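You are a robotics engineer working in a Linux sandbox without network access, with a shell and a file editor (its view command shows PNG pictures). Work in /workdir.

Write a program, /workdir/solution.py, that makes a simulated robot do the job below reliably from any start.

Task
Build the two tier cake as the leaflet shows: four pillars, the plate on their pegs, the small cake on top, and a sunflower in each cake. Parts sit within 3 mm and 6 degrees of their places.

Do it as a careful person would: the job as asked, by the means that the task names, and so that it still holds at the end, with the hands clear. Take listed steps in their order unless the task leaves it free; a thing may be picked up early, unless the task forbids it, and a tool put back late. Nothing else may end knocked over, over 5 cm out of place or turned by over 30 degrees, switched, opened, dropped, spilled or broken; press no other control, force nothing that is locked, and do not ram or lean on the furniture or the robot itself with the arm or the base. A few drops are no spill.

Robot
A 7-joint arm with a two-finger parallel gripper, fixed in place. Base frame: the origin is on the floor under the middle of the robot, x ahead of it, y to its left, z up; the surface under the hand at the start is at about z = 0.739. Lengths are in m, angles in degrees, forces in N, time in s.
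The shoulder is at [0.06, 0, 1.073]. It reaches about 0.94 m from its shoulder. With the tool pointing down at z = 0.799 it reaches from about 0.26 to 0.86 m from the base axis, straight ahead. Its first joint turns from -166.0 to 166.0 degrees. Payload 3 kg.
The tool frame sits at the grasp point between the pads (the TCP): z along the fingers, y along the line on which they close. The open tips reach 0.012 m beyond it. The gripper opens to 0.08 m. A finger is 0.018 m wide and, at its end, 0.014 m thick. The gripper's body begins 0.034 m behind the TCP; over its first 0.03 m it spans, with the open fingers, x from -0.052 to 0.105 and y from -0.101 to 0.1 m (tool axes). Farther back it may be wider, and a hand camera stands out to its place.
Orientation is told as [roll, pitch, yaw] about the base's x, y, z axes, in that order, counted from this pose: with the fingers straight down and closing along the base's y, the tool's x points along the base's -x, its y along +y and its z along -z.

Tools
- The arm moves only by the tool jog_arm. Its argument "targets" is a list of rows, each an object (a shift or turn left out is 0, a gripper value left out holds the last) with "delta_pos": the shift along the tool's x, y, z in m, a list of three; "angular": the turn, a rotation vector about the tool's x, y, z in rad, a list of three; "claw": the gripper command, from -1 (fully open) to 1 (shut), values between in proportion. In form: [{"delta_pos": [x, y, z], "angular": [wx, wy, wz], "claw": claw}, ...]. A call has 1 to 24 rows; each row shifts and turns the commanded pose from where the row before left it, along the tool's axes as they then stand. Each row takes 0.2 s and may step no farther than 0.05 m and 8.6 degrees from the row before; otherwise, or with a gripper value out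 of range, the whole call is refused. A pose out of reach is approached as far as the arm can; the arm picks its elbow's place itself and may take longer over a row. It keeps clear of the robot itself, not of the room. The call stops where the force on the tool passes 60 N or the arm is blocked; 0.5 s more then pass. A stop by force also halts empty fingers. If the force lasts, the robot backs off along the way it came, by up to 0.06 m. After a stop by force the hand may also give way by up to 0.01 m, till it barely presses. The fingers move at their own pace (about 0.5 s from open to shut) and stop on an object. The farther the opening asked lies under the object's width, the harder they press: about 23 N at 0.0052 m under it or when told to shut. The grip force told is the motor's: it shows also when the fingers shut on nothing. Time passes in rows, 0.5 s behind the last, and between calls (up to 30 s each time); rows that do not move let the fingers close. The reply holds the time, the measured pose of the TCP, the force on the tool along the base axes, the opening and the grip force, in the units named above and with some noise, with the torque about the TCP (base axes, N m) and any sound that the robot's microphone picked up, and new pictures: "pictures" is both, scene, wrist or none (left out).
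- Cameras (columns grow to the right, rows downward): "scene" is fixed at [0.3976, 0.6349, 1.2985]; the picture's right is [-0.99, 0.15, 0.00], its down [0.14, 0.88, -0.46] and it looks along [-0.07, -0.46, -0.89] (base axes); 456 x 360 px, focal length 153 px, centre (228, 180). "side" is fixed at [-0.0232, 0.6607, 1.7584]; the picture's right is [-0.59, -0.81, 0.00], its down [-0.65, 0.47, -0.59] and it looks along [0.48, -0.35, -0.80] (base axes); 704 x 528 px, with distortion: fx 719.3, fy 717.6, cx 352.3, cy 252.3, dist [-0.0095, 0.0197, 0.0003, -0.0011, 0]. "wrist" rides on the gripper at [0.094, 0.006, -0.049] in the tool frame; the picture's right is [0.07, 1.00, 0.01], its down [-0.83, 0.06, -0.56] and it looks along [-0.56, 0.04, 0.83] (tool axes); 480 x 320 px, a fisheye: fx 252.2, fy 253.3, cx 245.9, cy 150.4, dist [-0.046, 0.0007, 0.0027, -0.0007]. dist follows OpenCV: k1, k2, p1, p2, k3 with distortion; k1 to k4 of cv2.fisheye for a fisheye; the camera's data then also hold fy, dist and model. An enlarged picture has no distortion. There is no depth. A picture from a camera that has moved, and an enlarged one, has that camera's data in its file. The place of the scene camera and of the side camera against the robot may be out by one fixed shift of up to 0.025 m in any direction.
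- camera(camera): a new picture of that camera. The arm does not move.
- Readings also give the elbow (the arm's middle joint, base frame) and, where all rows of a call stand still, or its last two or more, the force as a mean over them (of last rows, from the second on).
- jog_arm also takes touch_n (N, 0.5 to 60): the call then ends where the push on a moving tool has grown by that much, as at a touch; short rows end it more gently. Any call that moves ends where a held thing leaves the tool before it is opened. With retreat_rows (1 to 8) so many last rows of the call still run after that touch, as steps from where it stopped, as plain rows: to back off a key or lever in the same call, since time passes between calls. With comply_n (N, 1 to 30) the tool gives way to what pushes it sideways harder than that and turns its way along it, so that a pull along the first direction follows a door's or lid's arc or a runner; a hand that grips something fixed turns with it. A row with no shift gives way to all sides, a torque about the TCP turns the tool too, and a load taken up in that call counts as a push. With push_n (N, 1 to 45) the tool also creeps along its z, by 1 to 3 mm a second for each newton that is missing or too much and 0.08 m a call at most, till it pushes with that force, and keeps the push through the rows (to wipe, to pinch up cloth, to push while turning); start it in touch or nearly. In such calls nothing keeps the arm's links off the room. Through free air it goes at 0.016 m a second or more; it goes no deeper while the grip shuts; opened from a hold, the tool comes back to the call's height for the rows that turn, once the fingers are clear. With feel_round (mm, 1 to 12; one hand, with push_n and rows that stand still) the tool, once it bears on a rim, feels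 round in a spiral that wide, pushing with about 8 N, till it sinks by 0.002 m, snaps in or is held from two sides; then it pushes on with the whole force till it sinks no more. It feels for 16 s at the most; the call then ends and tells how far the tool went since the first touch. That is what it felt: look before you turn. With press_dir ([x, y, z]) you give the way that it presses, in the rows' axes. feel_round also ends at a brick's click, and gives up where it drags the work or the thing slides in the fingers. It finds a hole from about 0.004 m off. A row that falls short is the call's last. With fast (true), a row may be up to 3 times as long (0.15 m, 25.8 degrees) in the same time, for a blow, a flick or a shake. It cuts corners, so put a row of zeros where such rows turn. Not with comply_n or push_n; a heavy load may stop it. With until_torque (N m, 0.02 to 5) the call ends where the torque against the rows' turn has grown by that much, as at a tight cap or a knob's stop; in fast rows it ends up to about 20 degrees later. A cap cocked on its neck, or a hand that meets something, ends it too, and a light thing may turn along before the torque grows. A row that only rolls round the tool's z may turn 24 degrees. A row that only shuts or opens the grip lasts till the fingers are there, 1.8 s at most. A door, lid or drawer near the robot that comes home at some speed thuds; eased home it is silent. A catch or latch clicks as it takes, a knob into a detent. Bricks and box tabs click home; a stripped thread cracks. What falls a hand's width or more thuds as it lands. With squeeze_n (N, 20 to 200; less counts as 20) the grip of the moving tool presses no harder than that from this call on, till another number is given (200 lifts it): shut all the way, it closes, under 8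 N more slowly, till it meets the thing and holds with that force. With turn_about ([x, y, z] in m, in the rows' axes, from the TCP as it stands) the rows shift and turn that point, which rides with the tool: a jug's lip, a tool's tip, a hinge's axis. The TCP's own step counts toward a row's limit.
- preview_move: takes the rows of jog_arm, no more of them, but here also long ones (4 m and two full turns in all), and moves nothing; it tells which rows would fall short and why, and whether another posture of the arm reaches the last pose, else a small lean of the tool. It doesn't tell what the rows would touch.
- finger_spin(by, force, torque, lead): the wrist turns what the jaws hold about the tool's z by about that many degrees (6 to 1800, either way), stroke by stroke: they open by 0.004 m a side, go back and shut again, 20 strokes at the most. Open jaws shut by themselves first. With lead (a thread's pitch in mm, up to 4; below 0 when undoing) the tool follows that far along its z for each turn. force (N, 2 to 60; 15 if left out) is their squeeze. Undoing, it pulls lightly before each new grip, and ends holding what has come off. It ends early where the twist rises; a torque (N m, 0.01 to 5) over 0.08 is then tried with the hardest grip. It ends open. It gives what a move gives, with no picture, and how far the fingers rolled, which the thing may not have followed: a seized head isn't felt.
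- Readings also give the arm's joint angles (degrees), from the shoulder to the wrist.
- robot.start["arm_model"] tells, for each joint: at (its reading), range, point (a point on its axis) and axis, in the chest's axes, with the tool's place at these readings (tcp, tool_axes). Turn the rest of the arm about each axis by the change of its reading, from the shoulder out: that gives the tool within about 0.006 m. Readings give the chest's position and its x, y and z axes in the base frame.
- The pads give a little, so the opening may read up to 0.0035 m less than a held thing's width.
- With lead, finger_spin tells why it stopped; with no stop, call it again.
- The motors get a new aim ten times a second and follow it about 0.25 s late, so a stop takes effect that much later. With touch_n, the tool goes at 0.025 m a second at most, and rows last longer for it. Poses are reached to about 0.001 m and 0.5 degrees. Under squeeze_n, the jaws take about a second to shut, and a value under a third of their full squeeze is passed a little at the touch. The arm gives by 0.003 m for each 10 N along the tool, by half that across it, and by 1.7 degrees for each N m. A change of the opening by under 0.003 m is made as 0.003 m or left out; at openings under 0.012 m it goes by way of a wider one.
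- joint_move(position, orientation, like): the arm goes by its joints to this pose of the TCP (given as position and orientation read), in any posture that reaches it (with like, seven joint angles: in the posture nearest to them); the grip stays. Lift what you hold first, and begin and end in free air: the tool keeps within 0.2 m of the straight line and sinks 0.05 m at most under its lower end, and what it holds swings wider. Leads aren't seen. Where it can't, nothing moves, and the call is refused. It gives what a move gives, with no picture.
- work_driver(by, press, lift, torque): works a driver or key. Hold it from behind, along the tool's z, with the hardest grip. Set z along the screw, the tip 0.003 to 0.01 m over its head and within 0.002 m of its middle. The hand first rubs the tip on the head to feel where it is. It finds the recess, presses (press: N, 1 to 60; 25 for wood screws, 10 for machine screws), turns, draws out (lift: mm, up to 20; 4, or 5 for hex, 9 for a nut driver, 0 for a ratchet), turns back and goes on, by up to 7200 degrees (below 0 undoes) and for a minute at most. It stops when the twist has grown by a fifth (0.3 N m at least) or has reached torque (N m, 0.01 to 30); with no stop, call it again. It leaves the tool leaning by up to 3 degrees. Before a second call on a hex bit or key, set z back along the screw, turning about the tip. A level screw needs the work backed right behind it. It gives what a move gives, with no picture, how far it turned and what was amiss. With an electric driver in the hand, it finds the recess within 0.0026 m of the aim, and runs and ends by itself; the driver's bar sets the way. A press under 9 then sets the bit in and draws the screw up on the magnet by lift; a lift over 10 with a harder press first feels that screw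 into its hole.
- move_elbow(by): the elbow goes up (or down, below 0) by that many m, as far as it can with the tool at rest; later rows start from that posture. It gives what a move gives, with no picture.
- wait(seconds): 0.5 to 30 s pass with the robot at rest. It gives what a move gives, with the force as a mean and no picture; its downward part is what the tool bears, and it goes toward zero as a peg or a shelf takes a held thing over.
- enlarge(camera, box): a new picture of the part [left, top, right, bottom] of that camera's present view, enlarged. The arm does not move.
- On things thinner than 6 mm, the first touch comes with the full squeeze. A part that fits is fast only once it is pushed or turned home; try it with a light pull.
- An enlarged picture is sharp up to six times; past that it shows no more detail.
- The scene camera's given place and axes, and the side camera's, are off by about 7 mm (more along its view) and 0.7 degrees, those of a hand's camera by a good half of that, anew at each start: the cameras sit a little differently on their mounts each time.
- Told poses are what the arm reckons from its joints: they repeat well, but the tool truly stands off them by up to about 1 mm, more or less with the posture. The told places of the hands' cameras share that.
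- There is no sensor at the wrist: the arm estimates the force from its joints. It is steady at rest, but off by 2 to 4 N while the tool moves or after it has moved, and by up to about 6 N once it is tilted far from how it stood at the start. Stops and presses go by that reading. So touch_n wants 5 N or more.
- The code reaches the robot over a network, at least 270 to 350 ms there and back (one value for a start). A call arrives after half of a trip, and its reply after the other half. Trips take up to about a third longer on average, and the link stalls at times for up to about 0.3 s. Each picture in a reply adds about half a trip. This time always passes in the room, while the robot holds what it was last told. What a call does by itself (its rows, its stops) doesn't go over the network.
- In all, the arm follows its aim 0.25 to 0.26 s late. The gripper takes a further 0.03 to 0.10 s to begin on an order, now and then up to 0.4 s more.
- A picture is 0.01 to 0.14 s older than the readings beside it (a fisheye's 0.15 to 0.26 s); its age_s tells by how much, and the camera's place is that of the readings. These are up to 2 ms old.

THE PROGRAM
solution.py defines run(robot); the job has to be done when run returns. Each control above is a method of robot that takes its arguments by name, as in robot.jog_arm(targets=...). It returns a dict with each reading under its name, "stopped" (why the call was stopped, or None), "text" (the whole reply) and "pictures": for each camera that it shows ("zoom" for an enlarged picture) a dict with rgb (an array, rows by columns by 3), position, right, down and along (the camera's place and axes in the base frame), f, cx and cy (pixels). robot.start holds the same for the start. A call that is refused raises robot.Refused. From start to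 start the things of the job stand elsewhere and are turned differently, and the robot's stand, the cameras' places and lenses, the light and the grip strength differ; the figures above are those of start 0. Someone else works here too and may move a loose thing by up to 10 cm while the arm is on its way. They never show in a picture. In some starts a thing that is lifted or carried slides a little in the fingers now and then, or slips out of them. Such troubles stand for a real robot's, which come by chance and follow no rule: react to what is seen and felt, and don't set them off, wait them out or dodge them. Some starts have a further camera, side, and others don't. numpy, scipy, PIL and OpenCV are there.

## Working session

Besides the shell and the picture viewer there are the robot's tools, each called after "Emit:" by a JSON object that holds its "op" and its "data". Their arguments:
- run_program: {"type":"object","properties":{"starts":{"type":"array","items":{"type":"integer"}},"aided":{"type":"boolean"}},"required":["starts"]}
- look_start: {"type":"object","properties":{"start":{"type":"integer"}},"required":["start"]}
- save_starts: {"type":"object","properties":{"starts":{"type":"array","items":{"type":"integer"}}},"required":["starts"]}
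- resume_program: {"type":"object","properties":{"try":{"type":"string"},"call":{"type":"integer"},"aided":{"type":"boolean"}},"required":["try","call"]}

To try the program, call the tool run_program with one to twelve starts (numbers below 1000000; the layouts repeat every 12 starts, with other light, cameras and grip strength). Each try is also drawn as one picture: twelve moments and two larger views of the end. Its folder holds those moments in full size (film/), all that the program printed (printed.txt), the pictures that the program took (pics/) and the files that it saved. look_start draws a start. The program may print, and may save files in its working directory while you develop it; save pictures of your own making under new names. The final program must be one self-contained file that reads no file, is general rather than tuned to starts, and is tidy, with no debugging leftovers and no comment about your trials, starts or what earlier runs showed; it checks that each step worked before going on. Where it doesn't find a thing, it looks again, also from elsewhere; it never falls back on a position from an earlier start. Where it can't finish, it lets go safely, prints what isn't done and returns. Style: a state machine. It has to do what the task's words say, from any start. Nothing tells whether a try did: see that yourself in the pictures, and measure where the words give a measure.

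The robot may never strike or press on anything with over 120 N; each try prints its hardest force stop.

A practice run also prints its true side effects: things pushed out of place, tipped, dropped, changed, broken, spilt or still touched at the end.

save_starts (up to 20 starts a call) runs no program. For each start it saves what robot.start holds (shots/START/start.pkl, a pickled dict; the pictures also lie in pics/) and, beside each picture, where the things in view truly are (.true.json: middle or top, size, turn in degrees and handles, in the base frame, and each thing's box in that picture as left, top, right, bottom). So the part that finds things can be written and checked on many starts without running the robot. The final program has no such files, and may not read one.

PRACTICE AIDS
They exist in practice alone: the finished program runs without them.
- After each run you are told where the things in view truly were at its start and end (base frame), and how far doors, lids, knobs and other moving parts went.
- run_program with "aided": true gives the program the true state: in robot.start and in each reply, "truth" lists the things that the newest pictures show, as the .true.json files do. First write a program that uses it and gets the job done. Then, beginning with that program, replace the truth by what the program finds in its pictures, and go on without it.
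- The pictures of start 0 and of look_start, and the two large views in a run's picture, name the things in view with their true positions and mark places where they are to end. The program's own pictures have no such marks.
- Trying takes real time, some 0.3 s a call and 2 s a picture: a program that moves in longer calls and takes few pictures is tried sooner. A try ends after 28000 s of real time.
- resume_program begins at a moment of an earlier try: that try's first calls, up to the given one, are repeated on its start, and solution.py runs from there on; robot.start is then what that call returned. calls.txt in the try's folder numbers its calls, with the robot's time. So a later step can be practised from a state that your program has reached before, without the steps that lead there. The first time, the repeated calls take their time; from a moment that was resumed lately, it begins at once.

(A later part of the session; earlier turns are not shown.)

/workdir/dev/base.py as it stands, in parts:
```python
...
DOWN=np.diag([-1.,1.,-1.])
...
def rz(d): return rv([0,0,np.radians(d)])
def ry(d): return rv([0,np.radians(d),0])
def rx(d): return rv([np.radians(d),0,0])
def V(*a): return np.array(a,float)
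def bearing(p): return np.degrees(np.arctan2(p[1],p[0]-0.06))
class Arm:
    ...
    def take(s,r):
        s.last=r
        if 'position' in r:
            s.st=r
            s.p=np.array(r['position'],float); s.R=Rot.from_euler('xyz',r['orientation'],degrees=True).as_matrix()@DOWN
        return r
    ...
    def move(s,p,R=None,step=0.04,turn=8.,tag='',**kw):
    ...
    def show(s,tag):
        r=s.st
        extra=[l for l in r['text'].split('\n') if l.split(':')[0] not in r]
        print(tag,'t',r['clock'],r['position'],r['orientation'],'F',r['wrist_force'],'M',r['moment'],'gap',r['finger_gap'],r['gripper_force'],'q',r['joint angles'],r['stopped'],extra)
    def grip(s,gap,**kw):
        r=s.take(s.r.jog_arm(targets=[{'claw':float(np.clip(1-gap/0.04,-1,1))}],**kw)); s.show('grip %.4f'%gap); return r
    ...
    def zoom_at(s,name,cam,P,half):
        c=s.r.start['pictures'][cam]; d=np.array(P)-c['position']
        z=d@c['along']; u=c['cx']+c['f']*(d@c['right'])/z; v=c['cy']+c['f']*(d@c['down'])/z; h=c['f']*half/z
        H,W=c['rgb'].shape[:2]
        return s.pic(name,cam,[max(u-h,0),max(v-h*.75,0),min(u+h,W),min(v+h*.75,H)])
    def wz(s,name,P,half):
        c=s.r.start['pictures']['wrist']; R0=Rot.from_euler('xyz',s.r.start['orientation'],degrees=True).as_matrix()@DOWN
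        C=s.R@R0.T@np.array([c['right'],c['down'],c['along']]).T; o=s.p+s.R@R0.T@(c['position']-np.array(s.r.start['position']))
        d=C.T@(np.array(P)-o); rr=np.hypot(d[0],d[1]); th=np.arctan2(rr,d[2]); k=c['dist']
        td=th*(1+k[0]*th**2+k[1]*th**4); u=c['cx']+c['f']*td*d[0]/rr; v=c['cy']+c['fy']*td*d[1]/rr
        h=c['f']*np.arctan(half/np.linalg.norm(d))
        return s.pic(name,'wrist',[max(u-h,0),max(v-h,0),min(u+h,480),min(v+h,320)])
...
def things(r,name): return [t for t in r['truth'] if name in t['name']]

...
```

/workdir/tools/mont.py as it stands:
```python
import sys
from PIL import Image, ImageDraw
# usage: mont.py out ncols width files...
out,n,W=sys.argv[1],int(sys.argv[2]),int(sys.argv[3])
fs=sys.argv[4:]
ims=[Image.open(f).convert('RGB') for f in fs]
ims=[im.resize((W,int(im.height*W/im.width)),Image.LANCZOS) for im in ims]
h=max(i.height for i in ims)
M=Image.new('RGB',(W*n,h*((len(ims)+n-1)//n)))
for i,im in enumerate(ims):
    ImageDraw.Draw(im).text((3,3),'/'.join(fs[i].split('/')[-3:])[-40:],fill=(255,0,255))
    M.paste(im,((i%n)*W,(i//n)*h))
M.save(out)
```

View /tmp/a.png

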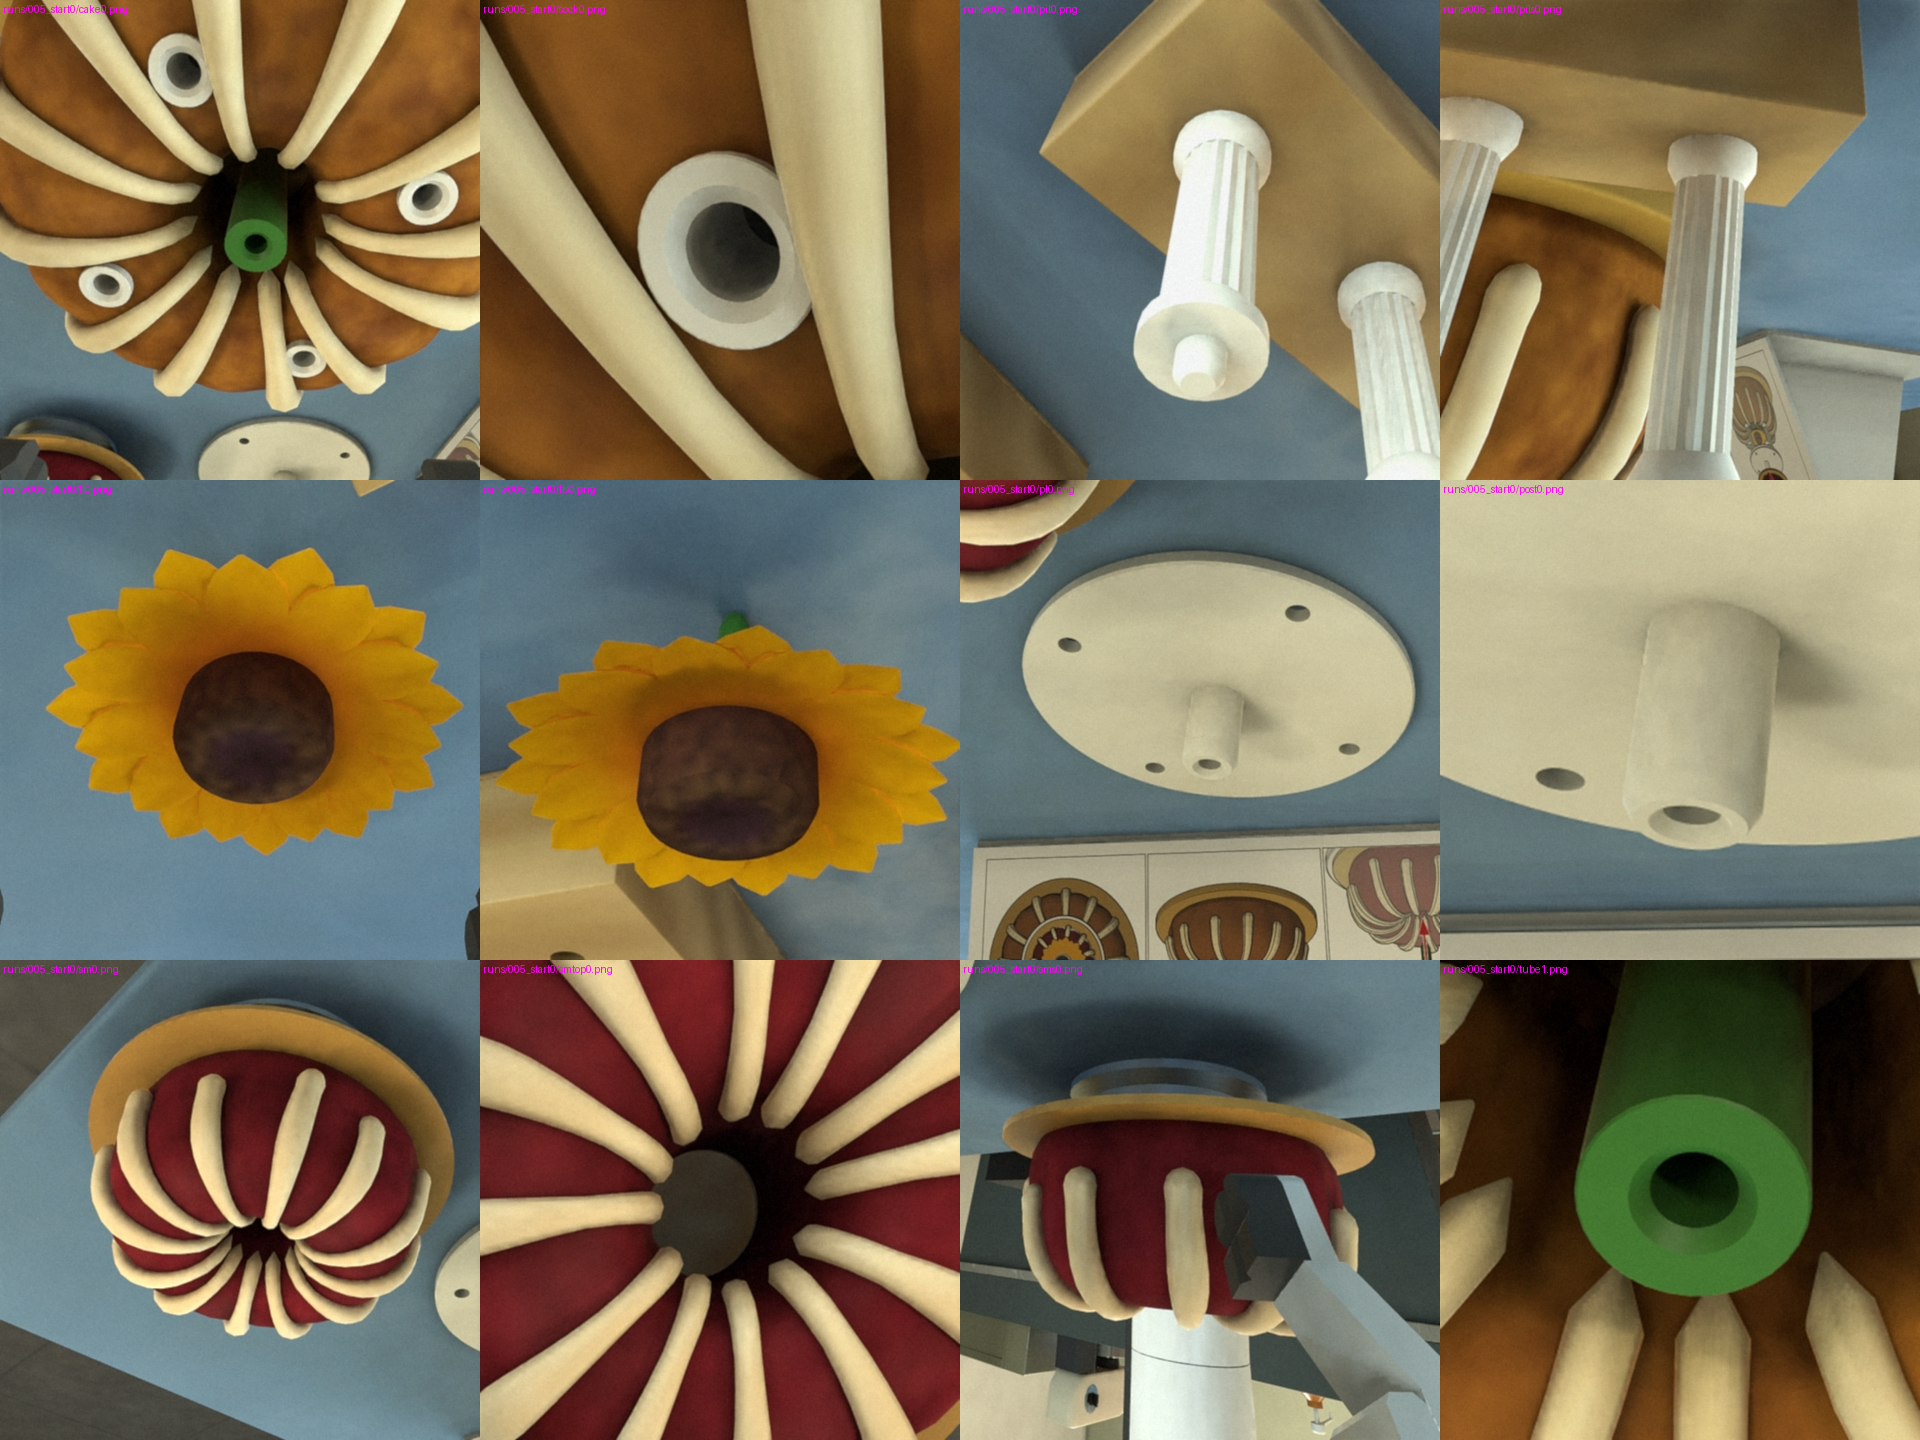

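```bash
cd /workdir && cat > dev/e3.py <<'E'
def main(robot):
    a=Arm(robot); T=robot.start
    t=things(T,'red velvet')[0]; c=np.array(t['centre']); top=t['foot_top_z'][1]
    yaw=-20; R=rz(yaw)@DOWN; y=R[:,1]
    a.grip(0.066)
    q=V(c[0],c[1],top)+y*(0.033+0.0065)
    a.move(q+V(0,0,.06),R); a.take(robot.wait(seconds=1)); a.show('free')
    a.move(q+V(0,0,.012),R)
    a.move(q+V(0,0,-.02),R,touch_n=5)
    a.wz('in',V(c[0],c[1],top-.03),0.08); a.zoom_at('ins','side',c,0.12)
    for g in (0.062,0.058,0.055,0.052,0.049,0.046,0.043):
        a.move(V(c[0],c[1],a.cp[2])+y*(0.033+0.0065-min(0.0065,(0.066-g)/2)),R)
        r=a.grip(g)
        if r['gripper_force']>5: break
    a.take(robot.wait(seconds=1)); a.show('held')
    a.move(a.cp+V(0,0,.04),step=0.005)
    a.take(robot.wait(seconds=2)); a.show('lifted')
    r=a.wz('up',V(c[0],c[1],top+.01),0.08); r=a.zoom_at('ups','side',c+V(0,0,.04),0.12); print(things(r,'red'))
    a.move(a.cp-V(0,0,.04),step=0.005)
    a.grip(0.064)
    a.move(a.cp+V(0,0,.04),step=0.005)
    a.take(robot.wait(seconds=2)); a.show('empty')
    a.move(a.cp+V(0,0,.06))
    a.wz('after',V(c[0],c[1],top-.03),0.08); r=a.zoom_at('afters','side',c,0.12); print(things(r,'red'))
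E
cat dev/base.py dev/e3.py > solution.py
```

```text
(no output)
```

Emit:
{"op": "run_program", "data": {"starts": [0], "aided": true}}

```text
start 0: the program ran to its end; ended at 43 s after 29 calls; force stops 0; side effects: none; picture: runs/006_start0/film.png
truly, at the start (base frame, m): large lemon ring cake middle [0.454, 0.202, 0.789], turned -96.0 degrees; white cake pillar middle [0.306, 0.417, 0.796], turned 109.0 degrees; white cake pillar middle [0.358, 0.433, 0.796], turned -37.0 degrees; white cake pillar middle [0.41, 0.448, 0.796], turned -4.0 degrees; white cake pillar middle [0.462, 0.464, 0.796], turned 155.0 degrees; sunflower pick middle [0.585, 0.542, 0.766], turned 171.0 degrees; white separator plate middle [0.575, -0.087, 0.759], turned -82.0 degrees; red velvet top tier middle [0.386, -0.138, 0.797], turned 104.0 degrees; sunflower pick middle [0.571, 0.72, 0.766], turned -130.0 degrees; round riser middle [0.375, -0.129, 0.754], turned -88.0 degrees; leaflet middle [0.788, -0.047, 0.864], turned -86.0 degrees
truly, at the end (base frame, m): large lemon ring cake middle [0.454, 0.202, 0.789], turned -96.0 degrees; white cake pillar middle [0.306, 0.417, 0.796], turned 109.0 degrees; white cake pillar middle [0.358, 0.433, 0.796], turned -37.0 degrees; white cake pillar middle [0.41, 0.448, 0.796], turned -4.0 degrees; white cake pillar middle [0.462, 0.464, 0.796], turned 155.0 degrees; sunflower pick middle [0.585, 0.542, 0.766], turned 171.0 degrees; white separator plate middle [0.575, -0.087, 0.759], turned -82.0 degrees; red velvet top tier middle [0.384, -0.141, 0.797], turned 100.0 degrees; sunflower pick middle [0.571, 0.72, 0.766], turned -130.0 degrees; round riser middle [0.374, -0.128, 0.754], turned -89.0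 degrees; leaflet middle [0.788, -0.047, 0.864], turned -86.0 degrees
```

```bash
cd /workdir; D=$(ls -d runs/* | tail -1); grep . $D/printed.txt | sed 's/ q \[[^]]*\]//' | cut -c1-320; python3 tools/mont.py /tmp/a.png 3 480 $D/{in,up,after,ins,ups,afters}.png
```

```text
grip 0.0660 t 0.9 [0.4789, -0.0612, 1.0195] [0.0, 0.0, 0.0] F [0.0, 0.1, 0.0] M [-0.03, 0.02, 0.02] gap 0.066 0.0 None []
 err [ 0.1 -0.2 -0.4] 0.22 t 2.8 [0.3996, -0.1011, 0.8856] [-0.2, 0.1, -20.0] F [-0.3, 1.0, 0.8] M [-0.03, -0.01, 0.01] gap 0.066 0.0 None []
free t 4.6 [0.3996, -0.1008, 0.8859] [-0.2, 0.1, -19.9] F [-0.2, 1.1, 0.6] M [-0.02, -0.01, 0.02] gap 0.066 0.1 None []
 err [0.3 0.3 0. ] 0.25 t 5.9 [0.3998, -0.1006, 0.838] [-0.2, 0.1, -19.9] F [0.1, 1.5, -0.1] M [-0.08, 0.12, 0.01] gap 0.066 0.1 None []
 err [-0.  -0.2 -0.1] 0.25 t 8.1 [0.3995, -0.1011, 0.8059] [-0.2, 0.1, -19.9] F [-0.5, 0.5, 0.2] M [0.14, 0.05, 0.05] gap 0.066 0.0 None []
 err [-0.  -0.3 -0.2] 0.22 t 10.2 [0.3988, -0.1031, 0.8058] [-0.2, 0.1, -20.0] F [-0.4, 0.8, -0.1] M [0.08, 0.16, -0.06] gap 0.066 0.1 None []
grip 0.0620 t 11.3 [0.3988, -0.1029, 0.8058] [-0.2, 0.1, -19.9] F [-0.4, 0.8, 0.1] M [0.07, 0.16, -0.06] gap 0.062 0.1 None []
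 err [ 0.7  0.5 -0.2] 0.25 t 12.4 [0.3988, -0.1041, 0.8058] [-0.2, 0.1, -19.9] F [-0.6, 0.8, -0.1] M [0.08, 0.16, -0.1] gap 0.062 0.1 None []
grip 0.0580 t 13.6 [0.3988, -0.1041, 0.8058] [-0.2, 0.1, -19.9] F [-0.6, 0.7, -0.1] M [0.09, 0.16, -0.1] gap 0.058 0.1 None []
 err [-0.1  0.5 -0.4] 0.25 t 14.7 [0.3975, -0.1056, 0.8056] [-0.2, 0.1, -19.9] F [-0.4, 1.0, -1.3] M [-0.01, 0.13, -0.19] gap 0.058 0.1 None []
grip 0.0550 t 16.5 [0.3975, -0.1056, 0.8056] [-0.2, 0.1, -19.9] F [-0.3, 1.1, -1.2] M [-0.02, 0.14, -0.18] gap 0.055 0.0 None []
 err [ 0.1  0.6 -0.3] 0.25 t 17.5 [0.3974, -0.1064, 0.8057] [-0.2, 0.1, -19.9] F [0.1, 1.7, -1.4] M [0.11, 0.19, -0.1] gap 0.0553 0.1 None []
grip 0.0520 t 19.1 [0.3973, -0.1068, 0.8057] [-0.2, 0.1, -19.9] F [-0.1, 0.7, -1.2] M [0.08, 0.26, -0.15] gap 0.0523 0.0 None []
 err [ 0.1  0.2 -0.3] 0.25 t 20.2 [0.3974, -0.1068, 0.8057] [-0.2, 0.1, -19.9] F [-0.1, 0.5, -1.4] M [0.11, 0.28, -0.14] gap 0.0523 0.0 None []
grip 0.0490 t 22.2 [0.3974, -0.1064, 0.8057] [-0.1, 0.1, -19.8] F [0.5, 1.1, -3.5] M [0.05, 0.2, -0.22] gap 0.0452 13.3 stopped in row 1: the held thing left the tool; the commanded pose is now the measured one []
held t 24.1 [0.3973, -0.1063, 0.8057] [-0.1, 0.2, -19.8] F [0.2, 1.5, -1.8] M [0.02, 0.3, -0.28] gap 0.0497 0.8 None []
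 err [ 0.2  0.8 -0.8] 0.36 t 26.7 [0.3975, -0.1062, 0.8452] [-0.3, 0.0, -19.8] F [-0.7, 1.4, -0.1] M [-0.01, -0.02, -0.14] gap 0.0493 0.1 None []
lifted t 29.6 [0.3975, -0.1062, 0.8453] [-0.3, 0.0, -19.8] F [-0.5, 1.4, 0.0] M [-0.01, -0.01, -0.14] gap 0.0493 0.2 None []
[{'name': 'red velvet top tier', 'centre': [0.39, -0.139, 0.797], 'size': [0.15, 0.15, 0.058], 'yaw': 103.0, 'tilt': 0, 'foot_top_z': [0.768, 0.826]}]
 err [1.  1.1 1.9] 0.32 t 33.4 [0.3983, -0.1059, 0.8079] [0.0, -0.1, -19.7] F [2.0, 3.0, 3.0] M [0.09, 0.07, -0.01] gap 0.0501 1.5 None []
grip 0.0640 t 35.1 [0.3973, -0.1064, 0.8077] [-0.2, 0.1, -19.6] F [-0.4, 1.5, -0.4] M [0.01, -0.08, 0.03] gap 0.0644 0.0 None []
 err [-0.1  0.9 -0.8] 0.46 t 37.7 [0.3972, -0.1061, 0.8452] [-0.2, 0.1, -19.6] F [-0.3, 1.9, -1.3] M [-0.21, 0.02, -0.26] gap 0.0644 0.0 None []
empty t 40.6 [0.3973, -0.1061, 0.845] [-0.2, 0.1, -19.6] F [-0.2, 2.1, -1.3] M [-0.22, 0.04, -0.26] gap 0.0644 0.2 None []
 err [ 0.4  1.2 -0.6] 0.46 t 41.9 [0.3977, -0.1058, 0.9054] [-0.2, 0.1, -19.6] F [0.3, 0.8, -0.6] M [0.03, 0.19, -0.17] gap 0.0644 0.0 None []
[{'name': 'red velvet top tier', 'centre': [0.384, -0.141, 0.797], 'size': [0.15, 0.15, 0.058], 'yaw': 100.0, 'tilt': 0, 'foot_top_z': [0.768, 0.826]}]
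```

View /tmp/a.png

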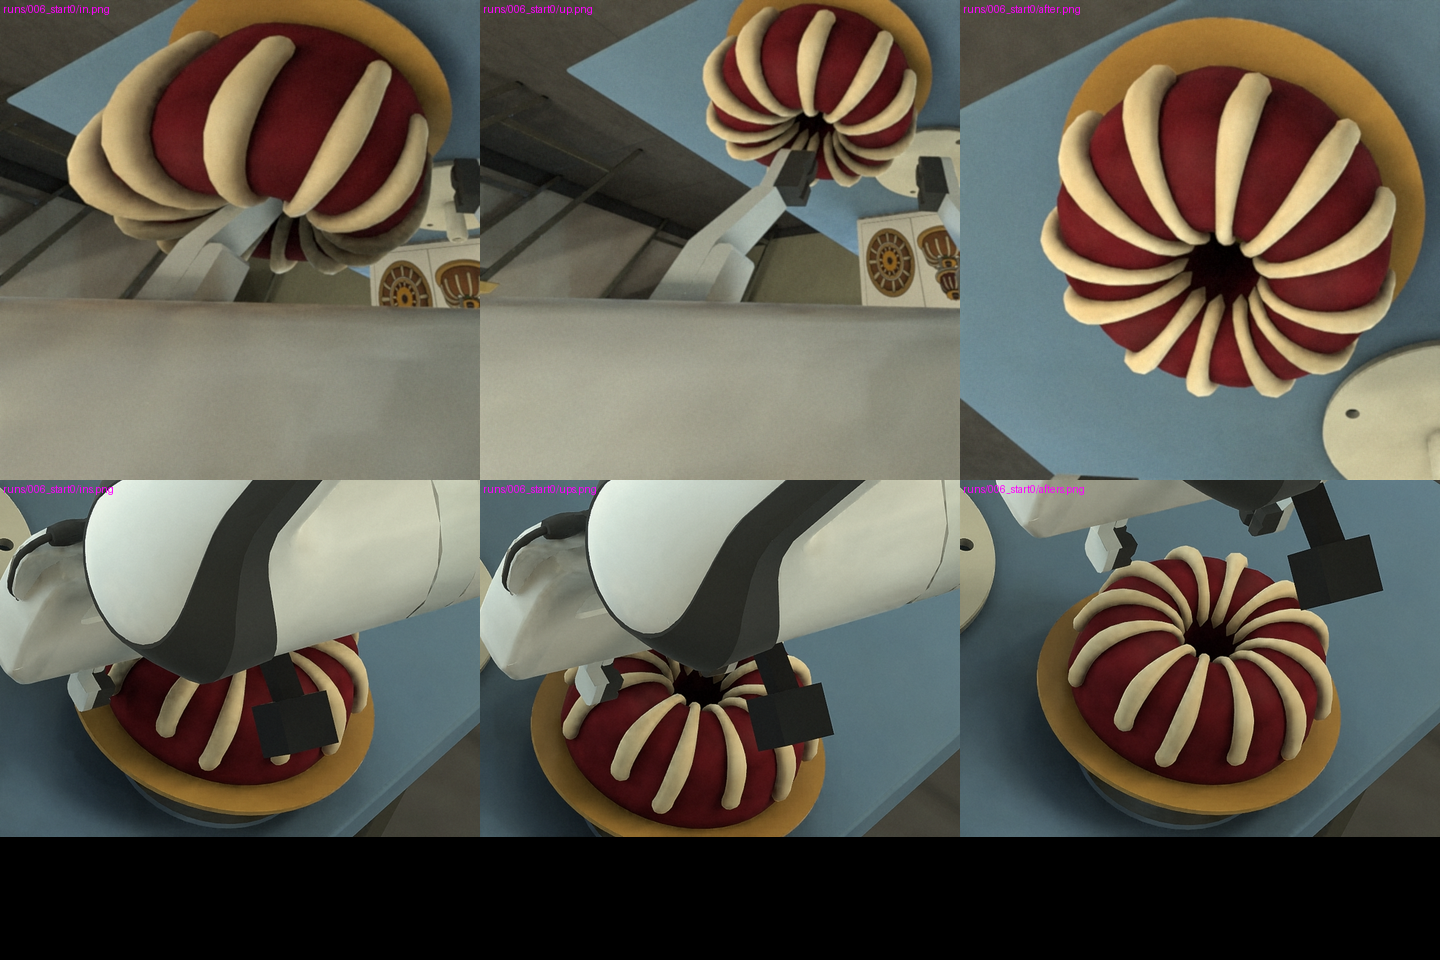

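```bash
cd /workdir && cat > dev/fit0.py <<'E'
import numpy as np, cv2, pickle
from scipy.spatial.transform import Rotation as Rot
from scipy.optimize import least_squares
from scipy import ndimage as ndi
D='runs/005_start0/'
def rv(v): return Rot.from_rotvec(v).as_matrix()
class View:
    def __init__(s,n,D=D):
        p=pickle.load(open(D+n+'.pkl','rb')); s.p=p; s.rgb=p['rgb']; s.im=p['rgb'].astype(np.float32)
        s.C=np.array([p['right'],p['down'],p['along']]).T; s.o=np.array(p['position']); s.f=p['f']; s.c=np.array([p['cx'],p['cy']])-.5
    def pose(s,m): return s.o+s.C@m[:3], s.C@rv(m[3:6])
    def proj(s,P,m):
        o,C=s.pose(m); d=(P-o)@C; return d[...,:2]/d[...,2:]*s.f+s.c
    def onplane(s,uv,m,z):
        o,C=s.pose(m); d=np.c_[(uv-s.c)/s.f,np.ones(len(uv))]@C.T; return o+d*((z-o[2])/d[:,2:])
A=np.linspace(0,2*np.pi,72,endpoint=False); U=np.c_[np.cos(A),np.sin(A),0*A]
def edges(ch,uv,n,w):
    t=np.arange(-w,w+.01,.5); q=uv[:,None]+n[:,None]*t[None,:,None]
    pr=ndi.map_coordinates(ch,[q[...,1],q[...,0]],order=1,mode='nearest'); g=-ndi.gaussian_filter1d(pr,2,axis=1,order=1)
    k=np.clip(g.argmax(1),1,len(t)-2); i=np.arange(len(k)); a,b,c=g[i,k-1],g[i,k],g[i,k+1]
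    return uv+n*(t[k]+.5*np.clip(.5*(a-c)/(a-2*b+c-1e-9),-1,1))[:,None]
if __name__=='__main__':
    obs=[]
    def blob(v,ch,th,guess):
        lab,n=ndi.label(ndi.binary_fill_holes(ndi.binary_opening(ch>th)))
        best=None
        for i in range(1,n+1):
            m=lab==i
            if m.sum()<500: continue
            c=np.array(ndi.center_of_mass(m))[::-1]
            if best is None or np.linalg.norm(c-guess)<best[0]: best=(np.linalg.norm(c-guess),m)
        return best[1]
    x=np.r_[np.zeros(6),.454,.202,.838,.0113,.066,.831,np.radians(39),.0105]
    views=[View(f'{n}{k}') for n in('tube','sock','cake') for k in range(4)]
    def circ(x,j):
        if j==4: return x[6:9]+x[9]*U
        a=x[12]+j*np.pi/2
        return np.array([x[6]+x[10]*np.cos(a),x[7]+x[10]*np.sin(a),x[11]])+x[13]*U
    for it,w in enumerate((6,4,2,1,.5,.5)):
        obs=[]
        for i,v in enumerate(views):
            for j in ([4] if i<4 else [(i+1)%4] if i<8 else range(5)):
                P=circ(x,j); uv=v.proj(P,x); t=np.roll(uv,-1,0)-np.roll(uv,1,0); n=np.c_[t[:,1],-t[:,0]]; n/=np.linalg.norm(n,axis=1)[:,None]
                n*=np.sign(((uv-uv.mean(0))*n).sum(1))[:,None]
                sc=v.f/((P.mean(0)-v.o)@v.C[:,2])/1e3
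                ch=v.im[...,1]-v.im[...,0] if j==4 else v.im[...,2]*2-v.im[...,0]
                e=edges(ch,uv,n,w*sc); keep=np.ones(72,bool) if j==4 else ((v.o-P)*U).sum(1)<0.01
                obs.append((v,j,e,n,sc,keep))
        def res(x): return np.concatenate([(((v.proj(circ(x,j),x)-e)*n).sum(1)/sc)[k] for v,j,e,n,sc,k in obs]+[x[:3]/.003*.1,x[3:6]/.007*.1,[(x[8]-.838)*1e3]])
        r=least_squares(res,x,loss='soft_l1',f_scale=w/8,x_scale=.001); x=r.x
        print(w,np.median(abs(r.fun)),np.round(x[:3]*1e3,2),np.round(np.degrees(x[3:6]),2),np.round(x[6:]*1e3,2),np.degrees(x[12]))
    for v,j,e,n,sc,k in obs[:13]:
        d=(((v.proj(circ(x,j),x)-e)*n).sum(1)/sc); k=k&(abs(d)<.45); print(j,np.round(np.linalg.lstsq(np.c_[n,np.ones(72)][k],d[k],rcond=None)[0],2),end=' ')
    np.save('/tmp/m.npy',x[:6])
E
python3 dev/fit0.py
```

```text
6 0.32734734560809314 [ -1.44 -17.85 -35.75] [-5.25  0.77  2.86] [453.74 201.48 837.98  15.6   83.26 833.44 638.37  12.74] 36.57617806631576
4 0.36111416923277384 [ -7.44 -18.55 -26.25] [-5.53  2.25  1.91] [453.77 201.42 837.99  14.95  80.31 835.89 658.57  12.28] 37.733510426841164
2 0.2732511700151102 [ -5.39 -15.56 -32.93] [-4.59  1.74  1.7 ] [453.76 201.41 838.    15.31  82.74 836.15 657.95  12.76] 37.69757653639081
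1 0.1899497436282552 [ -0.18 -15.16 -45.75] [-4.4   0.52  2.96] [453.73 201.39 838.    16.22  87.83 836.08 627.8   13.59] 35.97045973575912
0.5 0.04915410259344806 [ -0.57 -15.56 -47.56] [-4.47  0.65  2.75] [453.73 201.38 838.    16.24  88.56 836.06 631.98  13.66] 36.20956458171372
0.5 0.05184387724924774 [ -0.3  -15.82 -47.65] [-4.54  0.58  2.79] [453.73 201.38 838.    16.15  88.61 836.04 630.6   13.64] 36.13094144814695
4 [ 0.12  0.02 -0.09] 4 [ 0.15 -0.04 -0.07] 4 [ 0.16  0.04 -0.12] 4 [ 0.18 -0.01 -0.14] 1 [-0.06  0.09 -0.02] 2 [ 0.08  0.09 -0.04] 3 [-0.04 -0.02 -0.01] 0 [-0.1   0.12 -0.07] 0 [ 0.05 -0.09 -0.1 ] 1 [-0.06  0.02 -0.01] 2 [ 0.02 -0.11  0.06] 3 [-0.03 -0.1   0.1 ] 4 [-0.   -0.    0.02] 
```

```bash
cd /workdir && cat > dev/e4.py <<'E'
def main(robot):
    a=Arm(robot); T=robot.start
    t=things(T,'large')[0]; c=np.array(t['centre']); c[2]=t['foot_top_z'][1]; b=bearing(c)
    a.move(c+V(0,0,.15),rz(b)@DOWN)
    for k,(y,tx,ty,off) in enumerate([(0,0,0,(0,0,.2)),(-80,0,0,(0.03,0,.09)),(0,25,0,(0.03,0,.11)),(0,-25,0,(0.03,0,.11)),(0,0,25,(0,0,.11)),(90,0,0,(0.03,0,.09)),(170,0,0,(0.03,0,.1)),(90,0,0,(0.03,0,.2))]):
        R=rz(b+y)@rx(tx)@ry(ty); a.move(c+R@V(*off),R@DOWN); a.take(robot.wait(seconds=1)); a.wz(f'cal{k}',c,0.085)
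    print('CAKE')
    t=things(T,'red velvet')[0]; c=np.array(t['centre']); top=t['foot_top_z'][1]
    yaw=-20; R=rz(yaw)@DOWN; y=R[:,1]
    a.grip(0.062)
    q=V(c[0],c[1],top)+y*(0.031+0.0065)
    a.move(q+V(0,0,.12),R); a.move(q+V(0,0,.012),R)
    a.move(q+V(0,0,-.028),R,touch_n=5)
    for g in (0.058,0.055,0.052,0.056,0.051,0.056,0.050,0.056):
        r=a.grip(g); a.take(robot.wait(seconds=.5)); a.show('   ')
    a.grip(0.0)
    a.take(robot.wait(seconds=1)); a.show('held')
    a.move(a.cp+V(0,0,.04),step=0.005)
    a.take(robot.wait(seconds=2)); a.show('lifted')
    r=a.wz('up',V(c[0],c[1],top+.01),0.06); r=a.zoom_at('ups','side',c+V(0,0,.04),0.12); print(things(r,'red'))
    a.move(a.cp-V(0,0,.04),step=0.005)
    for g in (0.058,0.055,0.052,0.056,0.051,0.056,0.050,0.056):
        r=a.grip(g); a.take(robot.wait(seconds=.5)); a.show('   ')
    a.grip(0.062)
    a.move(a.cp+V(0,0,.04),step=0.005)
    a.take(robot.wait(seconds=2)); a.show('empty')
    a.move(a.cp+V(0,0,.06),rz(yaw-90)@DOWN)
    a.wz('after',V(c[0],c[1],top-.03),0.08); r=a.zoom_at('afters','side',c,0.12); print(things(r,'red'))
E
cat dev/base.py dev/e4.py > solution.py
```

```text
(no output)
```

Emit:
{"op": "run_program", "data": {"starts": [0], "aided": true}}

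```text
start 0: the program ran to its end; ended at 122 s after 74 calls; force stops 0; side effects: tc upper is still touched; picture: runs/007_start0/film.png
truly, at the start (base frame, m): large lemon ring cake middle [0.454, 0.202, 0.789], turned -96.0 degrees; white cake pillar middle [0.306, 0.417, 0.796], turned 109.0 degrees; white cake pillar middle [0.358, 0.433, 0.796], turned -37.0 degrees; white cake pillar middle [0.41, 0.448, 0.796], turned -4.0 degrees; white cake pillar middle [0.462, 0.464, 0.796], turned 155.0 degrees; sunflower pick middle [0.585, 0.542, 0.766], turned 171.0 degrees; white separator plate middle [0.575, -0.087, 0.759], turned -82.0 degrees; red velvet top tier middle [0.386, -0.138, 0.797], turned 104.0 degrees; sunflower pick middle [0.571, 0.72, 0.766], turned -130.0 degrees; round riser middle [0.375, -0.129, 0.754], turned -88.0 degrees; leaflet middle [0.788, -0.047, 0.864], turned -86.0 degrees
truly, at the end (base frame, m): large lemon ring cake middle [0.454, 0.202, 0.789], turned -96.0 degrees; white cake pillar middle [0.306, 0.417, 0.796], turned 109.0 degrees; white cake pillar middle [0.358, 0.433, 0.796], turned -37.0 degrees; white cake pillar middle [0.41, 0.448, 0.796], turned -4.0 degrees; white cake pillar middle [0.462, 0.464, 0.796], turned 155.0 degrees; sunflower pick middle [0.585, 0.542, 0.766], turned 171.0 degrees; white separator plate middle [0.575, -0.087, 0.759], turned -82.0 degrees; red velvet top tier middle [0.359, -0.087, 0.895], turned 16.0 degrees; sunflower pick middle [0.571, 0.72, 0.766], turned -130.0 degrees; round riser middle [0.375, -0.129, 0.754], turned -88.0 degrees; leaflet middle [0.788, -0.047, 0.864], turned -86.0 degrees
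```

```bash
cd /workdir; D=$(ls -d runs/* | tail -1); grep . $D/printed.txt | sed -n '/CAKE/,$p' | sed 's/ q \[[^]]*\]//; s/None \[\]//; s/t [0-9.]* \[[^]]*\] \[[^]]*\]//' | cut -c1-220; python3 tools/mont.py /tmp/a.png 4 400 $D/{up,after,ups,afters}.png
```

```text
CAKE
grip 0.0620  F [1.3, 0.1, 0.2] M [-0.03, 0.23, -0.05] gap 0.062 0.0 
 err [-0.  -0.3  0.5] 0.52  F [1.3, 1.2, 0.2] M [-0.1, 0.25, -0.03] gap 0.062 0.1 
 err [0.3 0.6 0.1] 0.20  F [1.3, 0.9, 0.5] M [0.07, 0.35, -0.12] gap 0.062 0.1 
 err [ 0.1  0.1 -0.2] 0.14  F [0.7, 0.4, 0.1] M [-0.02, 0.14, -0.04] gap 0.062 0.1 
grip 0.0580  F [0.6, 0.4, 0.1] M [0.0, 0.13, -0.04] gap 0.0578 0.1 
     F [0.6, 0.3, 0.0] M [0.01, 0.14, -0.05] gap 0.0578 0.1 
grip 0.0550  F [0.6, 0.3, -0.1] M [0.01, 0.15, -0.04] gap 0.0549 0.1 
     F [0.5, 0.3, 0.1] M [0.01, 0.13, -0.03] gap 0.0549 0.1 
grip 0.0520  F [0.5, -0.7, 0.0] M [-0.02, 0.18, -0.04] gap 0.0523 0.4 
     F [0.4, -0.6, -0.2] M [-0.03, 0.17, -0.03] gap 0.0523 0.1 
grip 0.0560  F [0.3, 0.8, -0.2] M [0.01, -0.02, -0.01] gap 0.0562 0.0 
     F [0.4, 0.7, -0.3] M [0.02, -0.02, -0.02] gap 0.0562 0.0 
grip 0.0510  F [0.2, 0.7, 0.2] M [-0.21, 0.02, -0.01] gap 0.051 22.0 
     F [-0.1, 1.4, 3.1] M [-0.01, 0.4, 0.02] gap 0.0578 0.1 
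grip 0.0560  F [-0.7, 0.9, 0.8] M [-0.11, -0.01, -0.02] gap 0.0558 0.1 
     F [-0.1, 0.6, 0.3] M [-0.09, 0.01, 0.01] gap 0.0558 0.1 
grip 0.0500  F [-0.3, 1.1, 0.6] M [-0.1, 0.04, 0.01] gap 0.0503 0.8 
     F [-0.3, 1.5, 1.1] M [0.01, 0.0, 0.01] gap 0.0503 2.0 
grip 0.0560  F [-0.2, 1.4, 2.5] M [0.14, 0.02, -0.09] gap 0.0564 0.0 
     F [0.6, 1.4, 1.7] M [0.09, 0.02, -0.08] gap 0.0564 0.0 
grip 0.0000  F [0.2, 2.1, 1.7] M [-0.27, 0.22, -0.14] gap 0.0502 23.4 
held  F [-0.9, 1.0, -1.2] M [-0.13, 0.12, -0.19] gap 0.0503 22.8 
 err [-0.2  1.  -0.2] 0.14  F [0.3, 0.5, -5.5] M [0.0, -0.16, -0.34] gap 0.0503 22.8 
lifted  F [0.3, 0.6, -5.6] M [-0.02, -0.16, -0.33] gap 0.0503 23.1 
[{'name': 'red velvet top tier', 'centre': [0.386, -0.137, 0.836], 'size': [0.15, 0.15, 0.058], 'yaw': 106.0, 'tilt': 0, 'foot_top_z': [0.807, 0.866]}]
 err [0.2 0.4 0.2] 0.10  F [0.5, -0.5, -5.4] M [0.25, 0.06, -0.09] gap 0.0503 23.1 
grip 0.0580  F [0.6, -0.6, -2.5] M [0.27, -0.04, -0.03] gap 0.0584 0.0 
     F [1.1, -0.4, -2.3] M [0.25, -0.06, -0.03] gap 0.0584 0.4 
grip 0.0550  F [0.1, -0.3, -1.7] M [0.18, -0.06, -0.04] gap 0.0554 0.5 
     F [0.0, 0.0, -2.0] M [0.16, -0.01, -0.06] gap 0.0554 0.9 
grip 0.0520  F [0.3, -0.3, -1.8] M [0.16, -0.02, -0.03] gap 0.0525 0.2 
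     F [0.1, 0.3, -1.2] M [0.18, -0.04, -0.05] gap 0.0523 0.1 
grip 0.0560  F [-0.1, 0.6, 2.8] M [0.35, 0.41, -0.09] gap 0.0563 0.1 
     F [0.2, 0.1, -2.5] M [0.24, -0.08, -0.06] gap 0.0563 0.0 
grip 0.0510  F [-0.4, -0.4, -1.0] M [0.33, 0.0, -0.05] gap 0.0513 0.3 
     F [-0.6, 0.3, 1.0] M [0.43, 0.17, -0.05] gap 0.0513 0.0 
grip 0.0560  F [1.2, 0.5, -2.0] M [0.3, 0.12, -0.06] gap 0.0562 0.2 
     F [0.6, 0.5, -1.5] M [0.17, 0.18, -0.04] gap 0.0562 0.0 
grip 0.0500  F [0.0, 0.9, -1.2] M [0.22, -0.09, -0.03] gap 0.0504 0.7 
     F [0.4, 0.2, -1.5] M [0.15, 0.11, -0.03] gap 0.0504 0.1 
grip 0.0560  F [0.2, 0.7, -1.5] M [0.06, 0.17, -0.08] gap 0.0564 0.0 
     F [0.1, 0.2, -2.8] M [0.2, 0.05, -0.07] gap 0.0566 0.0 
grip 0.0620  F [1.3, 0.5, -1.4] M [0.24, 0.33, -0.05] gap 0.0624 0.1 
 err [ 0.4  0.4 -1.6] 0.51  F [-0.6, 0.9, -4.5] M [0.06, -0.18, -0.19] gap 0.0625 0.0 
empty  F [-0.5, 1.0, -4.5] M [0.05, -0.18, -0.18] gap 0.0625 0.0 
 err [-0.1  0.7 -1.5] 0.25  F [1.3, 1.0, -4.9] M [-0.09, -0.1, -0.17] gap 0.0625 0.0 
[{'name': 'red velvet top tier', 'centre': [0.359, -0.087, 0.895], 'size': [0.15, 0.15, 0.058], 'yaw': 16.0, 'tilt': 0, 'foot_top_z': [0.866, 0.925]}]
```

View /tmp/a.png

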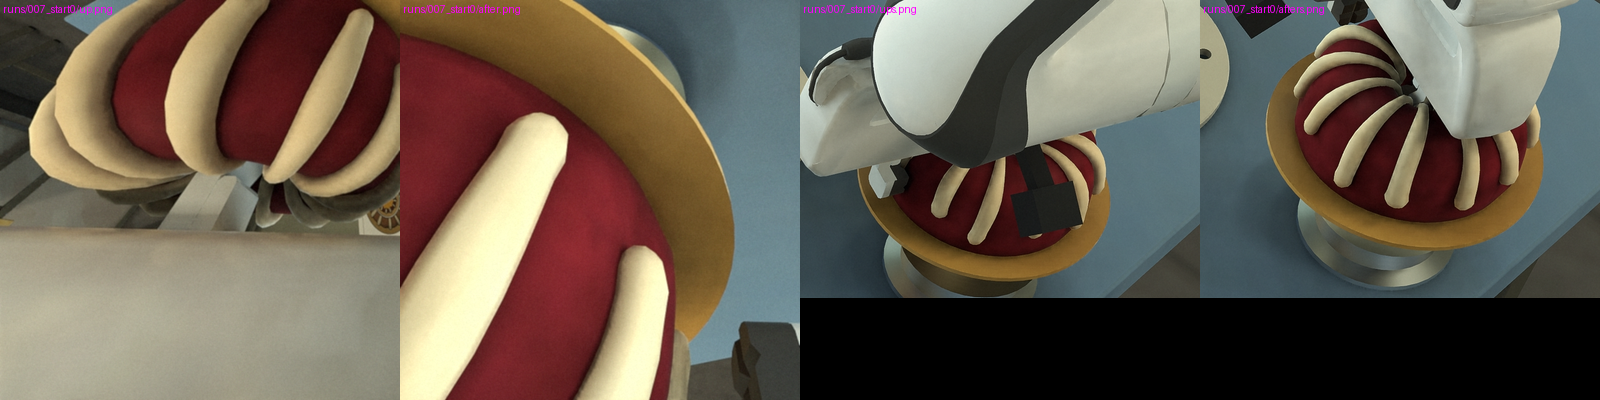

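```bash
cd /workdir && python3 - <<'E'
s=open('dev/fit0.py').read()
s=s.replace("for k in range(4)]\n    def circ","for k in range(4)]+[View(f'cal{k}','runs/007_start0/') for k in range(8)]\n    def circ")
s=s.replace(",[(x[8]-.838)*1e3]","").replace("x[:3]/.003*.1,x[3:6]/.007*.1","x[:3]/.003*w/2,x[3:6]/.007*w/2")
s=s.replace("obs[:13]","[o for o in obs if o[1]==4]")
open('dev/fit0.py','w').write(s)
E
python3 dev/fit0.py
cat > dev/prof.py <<'E'
import sys; sys.path.insert(0,'dev')
from fit0 import *
m=np.load('/tmp/m.npy')
def tri(obs):
    r=least_squares(lambda P:np.concatenate([View(n).proj(P,m)-uv for n,uv in obs]),[.5,.2,.7]); return r.x,r.fun
def sect(n,c,r,z0,z1,px=8,D=D):
    v=View(n,D); o,_=v.pose(m); d=o[:2]-c[:2]; d/=np.linalg.norm(d); e=np.array([-d[1],d[0],0])
    X,Z=np.meshgrid(np.arange(-r*px,r*px)/px,np.arange(z1*px,z0*px,-1)/px)
    P=np.array(c)+X[...,None]*e*1e-3+Z[...,None]*np.array([0,0,1e-3]); uv=v.proj(P,m).astype(np.float32)
    im=cv2.remap(v.rgb,uv[...,0],uv[...,1],cv2.INTER_CUBIC)[...,::-1].copy(); return im
def rings(n,c,prof,D=D,k=2):
    v=View(n,D); im=cv2.resize(v.rgb[...,::-1],None,fx=k,fy=k,interpolation=cv2.INTER_CUBIC)
    for r,z in prof:
        for u in v.proj(np.array(c)+U*r*1e-3+[0,0,z*1e-3],m): cv2.circle(im,tuple(np.round(((u+.5)*k-.5)*16).astype(int)),16,(255,0,255),-1,cv2.LINE_AA,4)
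    return im
E
python3 tools/mont.py /tmp/a.png 4 480 runs/005_start0/{pil1,pil2,fl1,fl2,pl1,pl2,sm1,sm2}.png
```

```text
6 0.6261349039082557 [-0.82  0.27  6.79] [ 0.13 -0.09 -0.01] [453.87 201.59 837.5   12.12  66.19 835.42 689.12   9.92] 39.48388869035264
4 0.15058901556133808 [-0.67  1.07  9.66] [ 0.41 -0.27  0.16] [453.86 201.49 837.91  11.94  65.36 837.97 679.03  10.24] 38.90541644421193
2 0.12064259296283758 [-0.67  1.1   9.82] [ 0.44 -0.27  0.16] [453.85 201.48 837.88  11.92  65.31 837.91 677.99  10.35] 38.846028266622824
1 0.09899602983252152 [-0.65  1.08  9.83] [ 0.43 -0.27  0.16] [453.86 201.49 837.87  11.91  65.28 837.89 677.7   10.38] 38.8293882535768
0.5 0.03725416617938882 [-0.64  1.08  9.81] [ 0.43 -0.27  0.13] [453.86 201.5  837.87  11.84  65.28 837.87 678.06  10.36] 38.84972214386992
0.5 0.040479109197747526 [-0.62  1.08  9.81] [ 0.42 -0.28  0.12] [453.86 201.5  837.88  11.79  65.27 837.85 678.3   10.35] 38.863474147443334
4 [-0.15  0.1  -0.03] 4 [ 0.07  0.06 -0.03] 4 [ 0.06 -0.01 -0.04] 4 [ 0.04 -0.03 -0.08] 4 [-0.01 -0.01  0.04] 4 [-0.01 -0.01  0.04] 4 [-0.01 -0.01  0.04] 4 [-0.01 -0.01  0.04] 4 [ 0.02 -0.03 -0.05] 4 [-0.   -0.01  0.01] 4 [ 0.01 -0.01  0.02] 4 [-0.01 -0.    0.03] 4 [-0.01 -0.02 -0.07] 4 [-0.01 -0.01  0.01] 4 [ 0.   -0.01  0.02] 4 [ 0.01 -0.01 -0.06] 
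```

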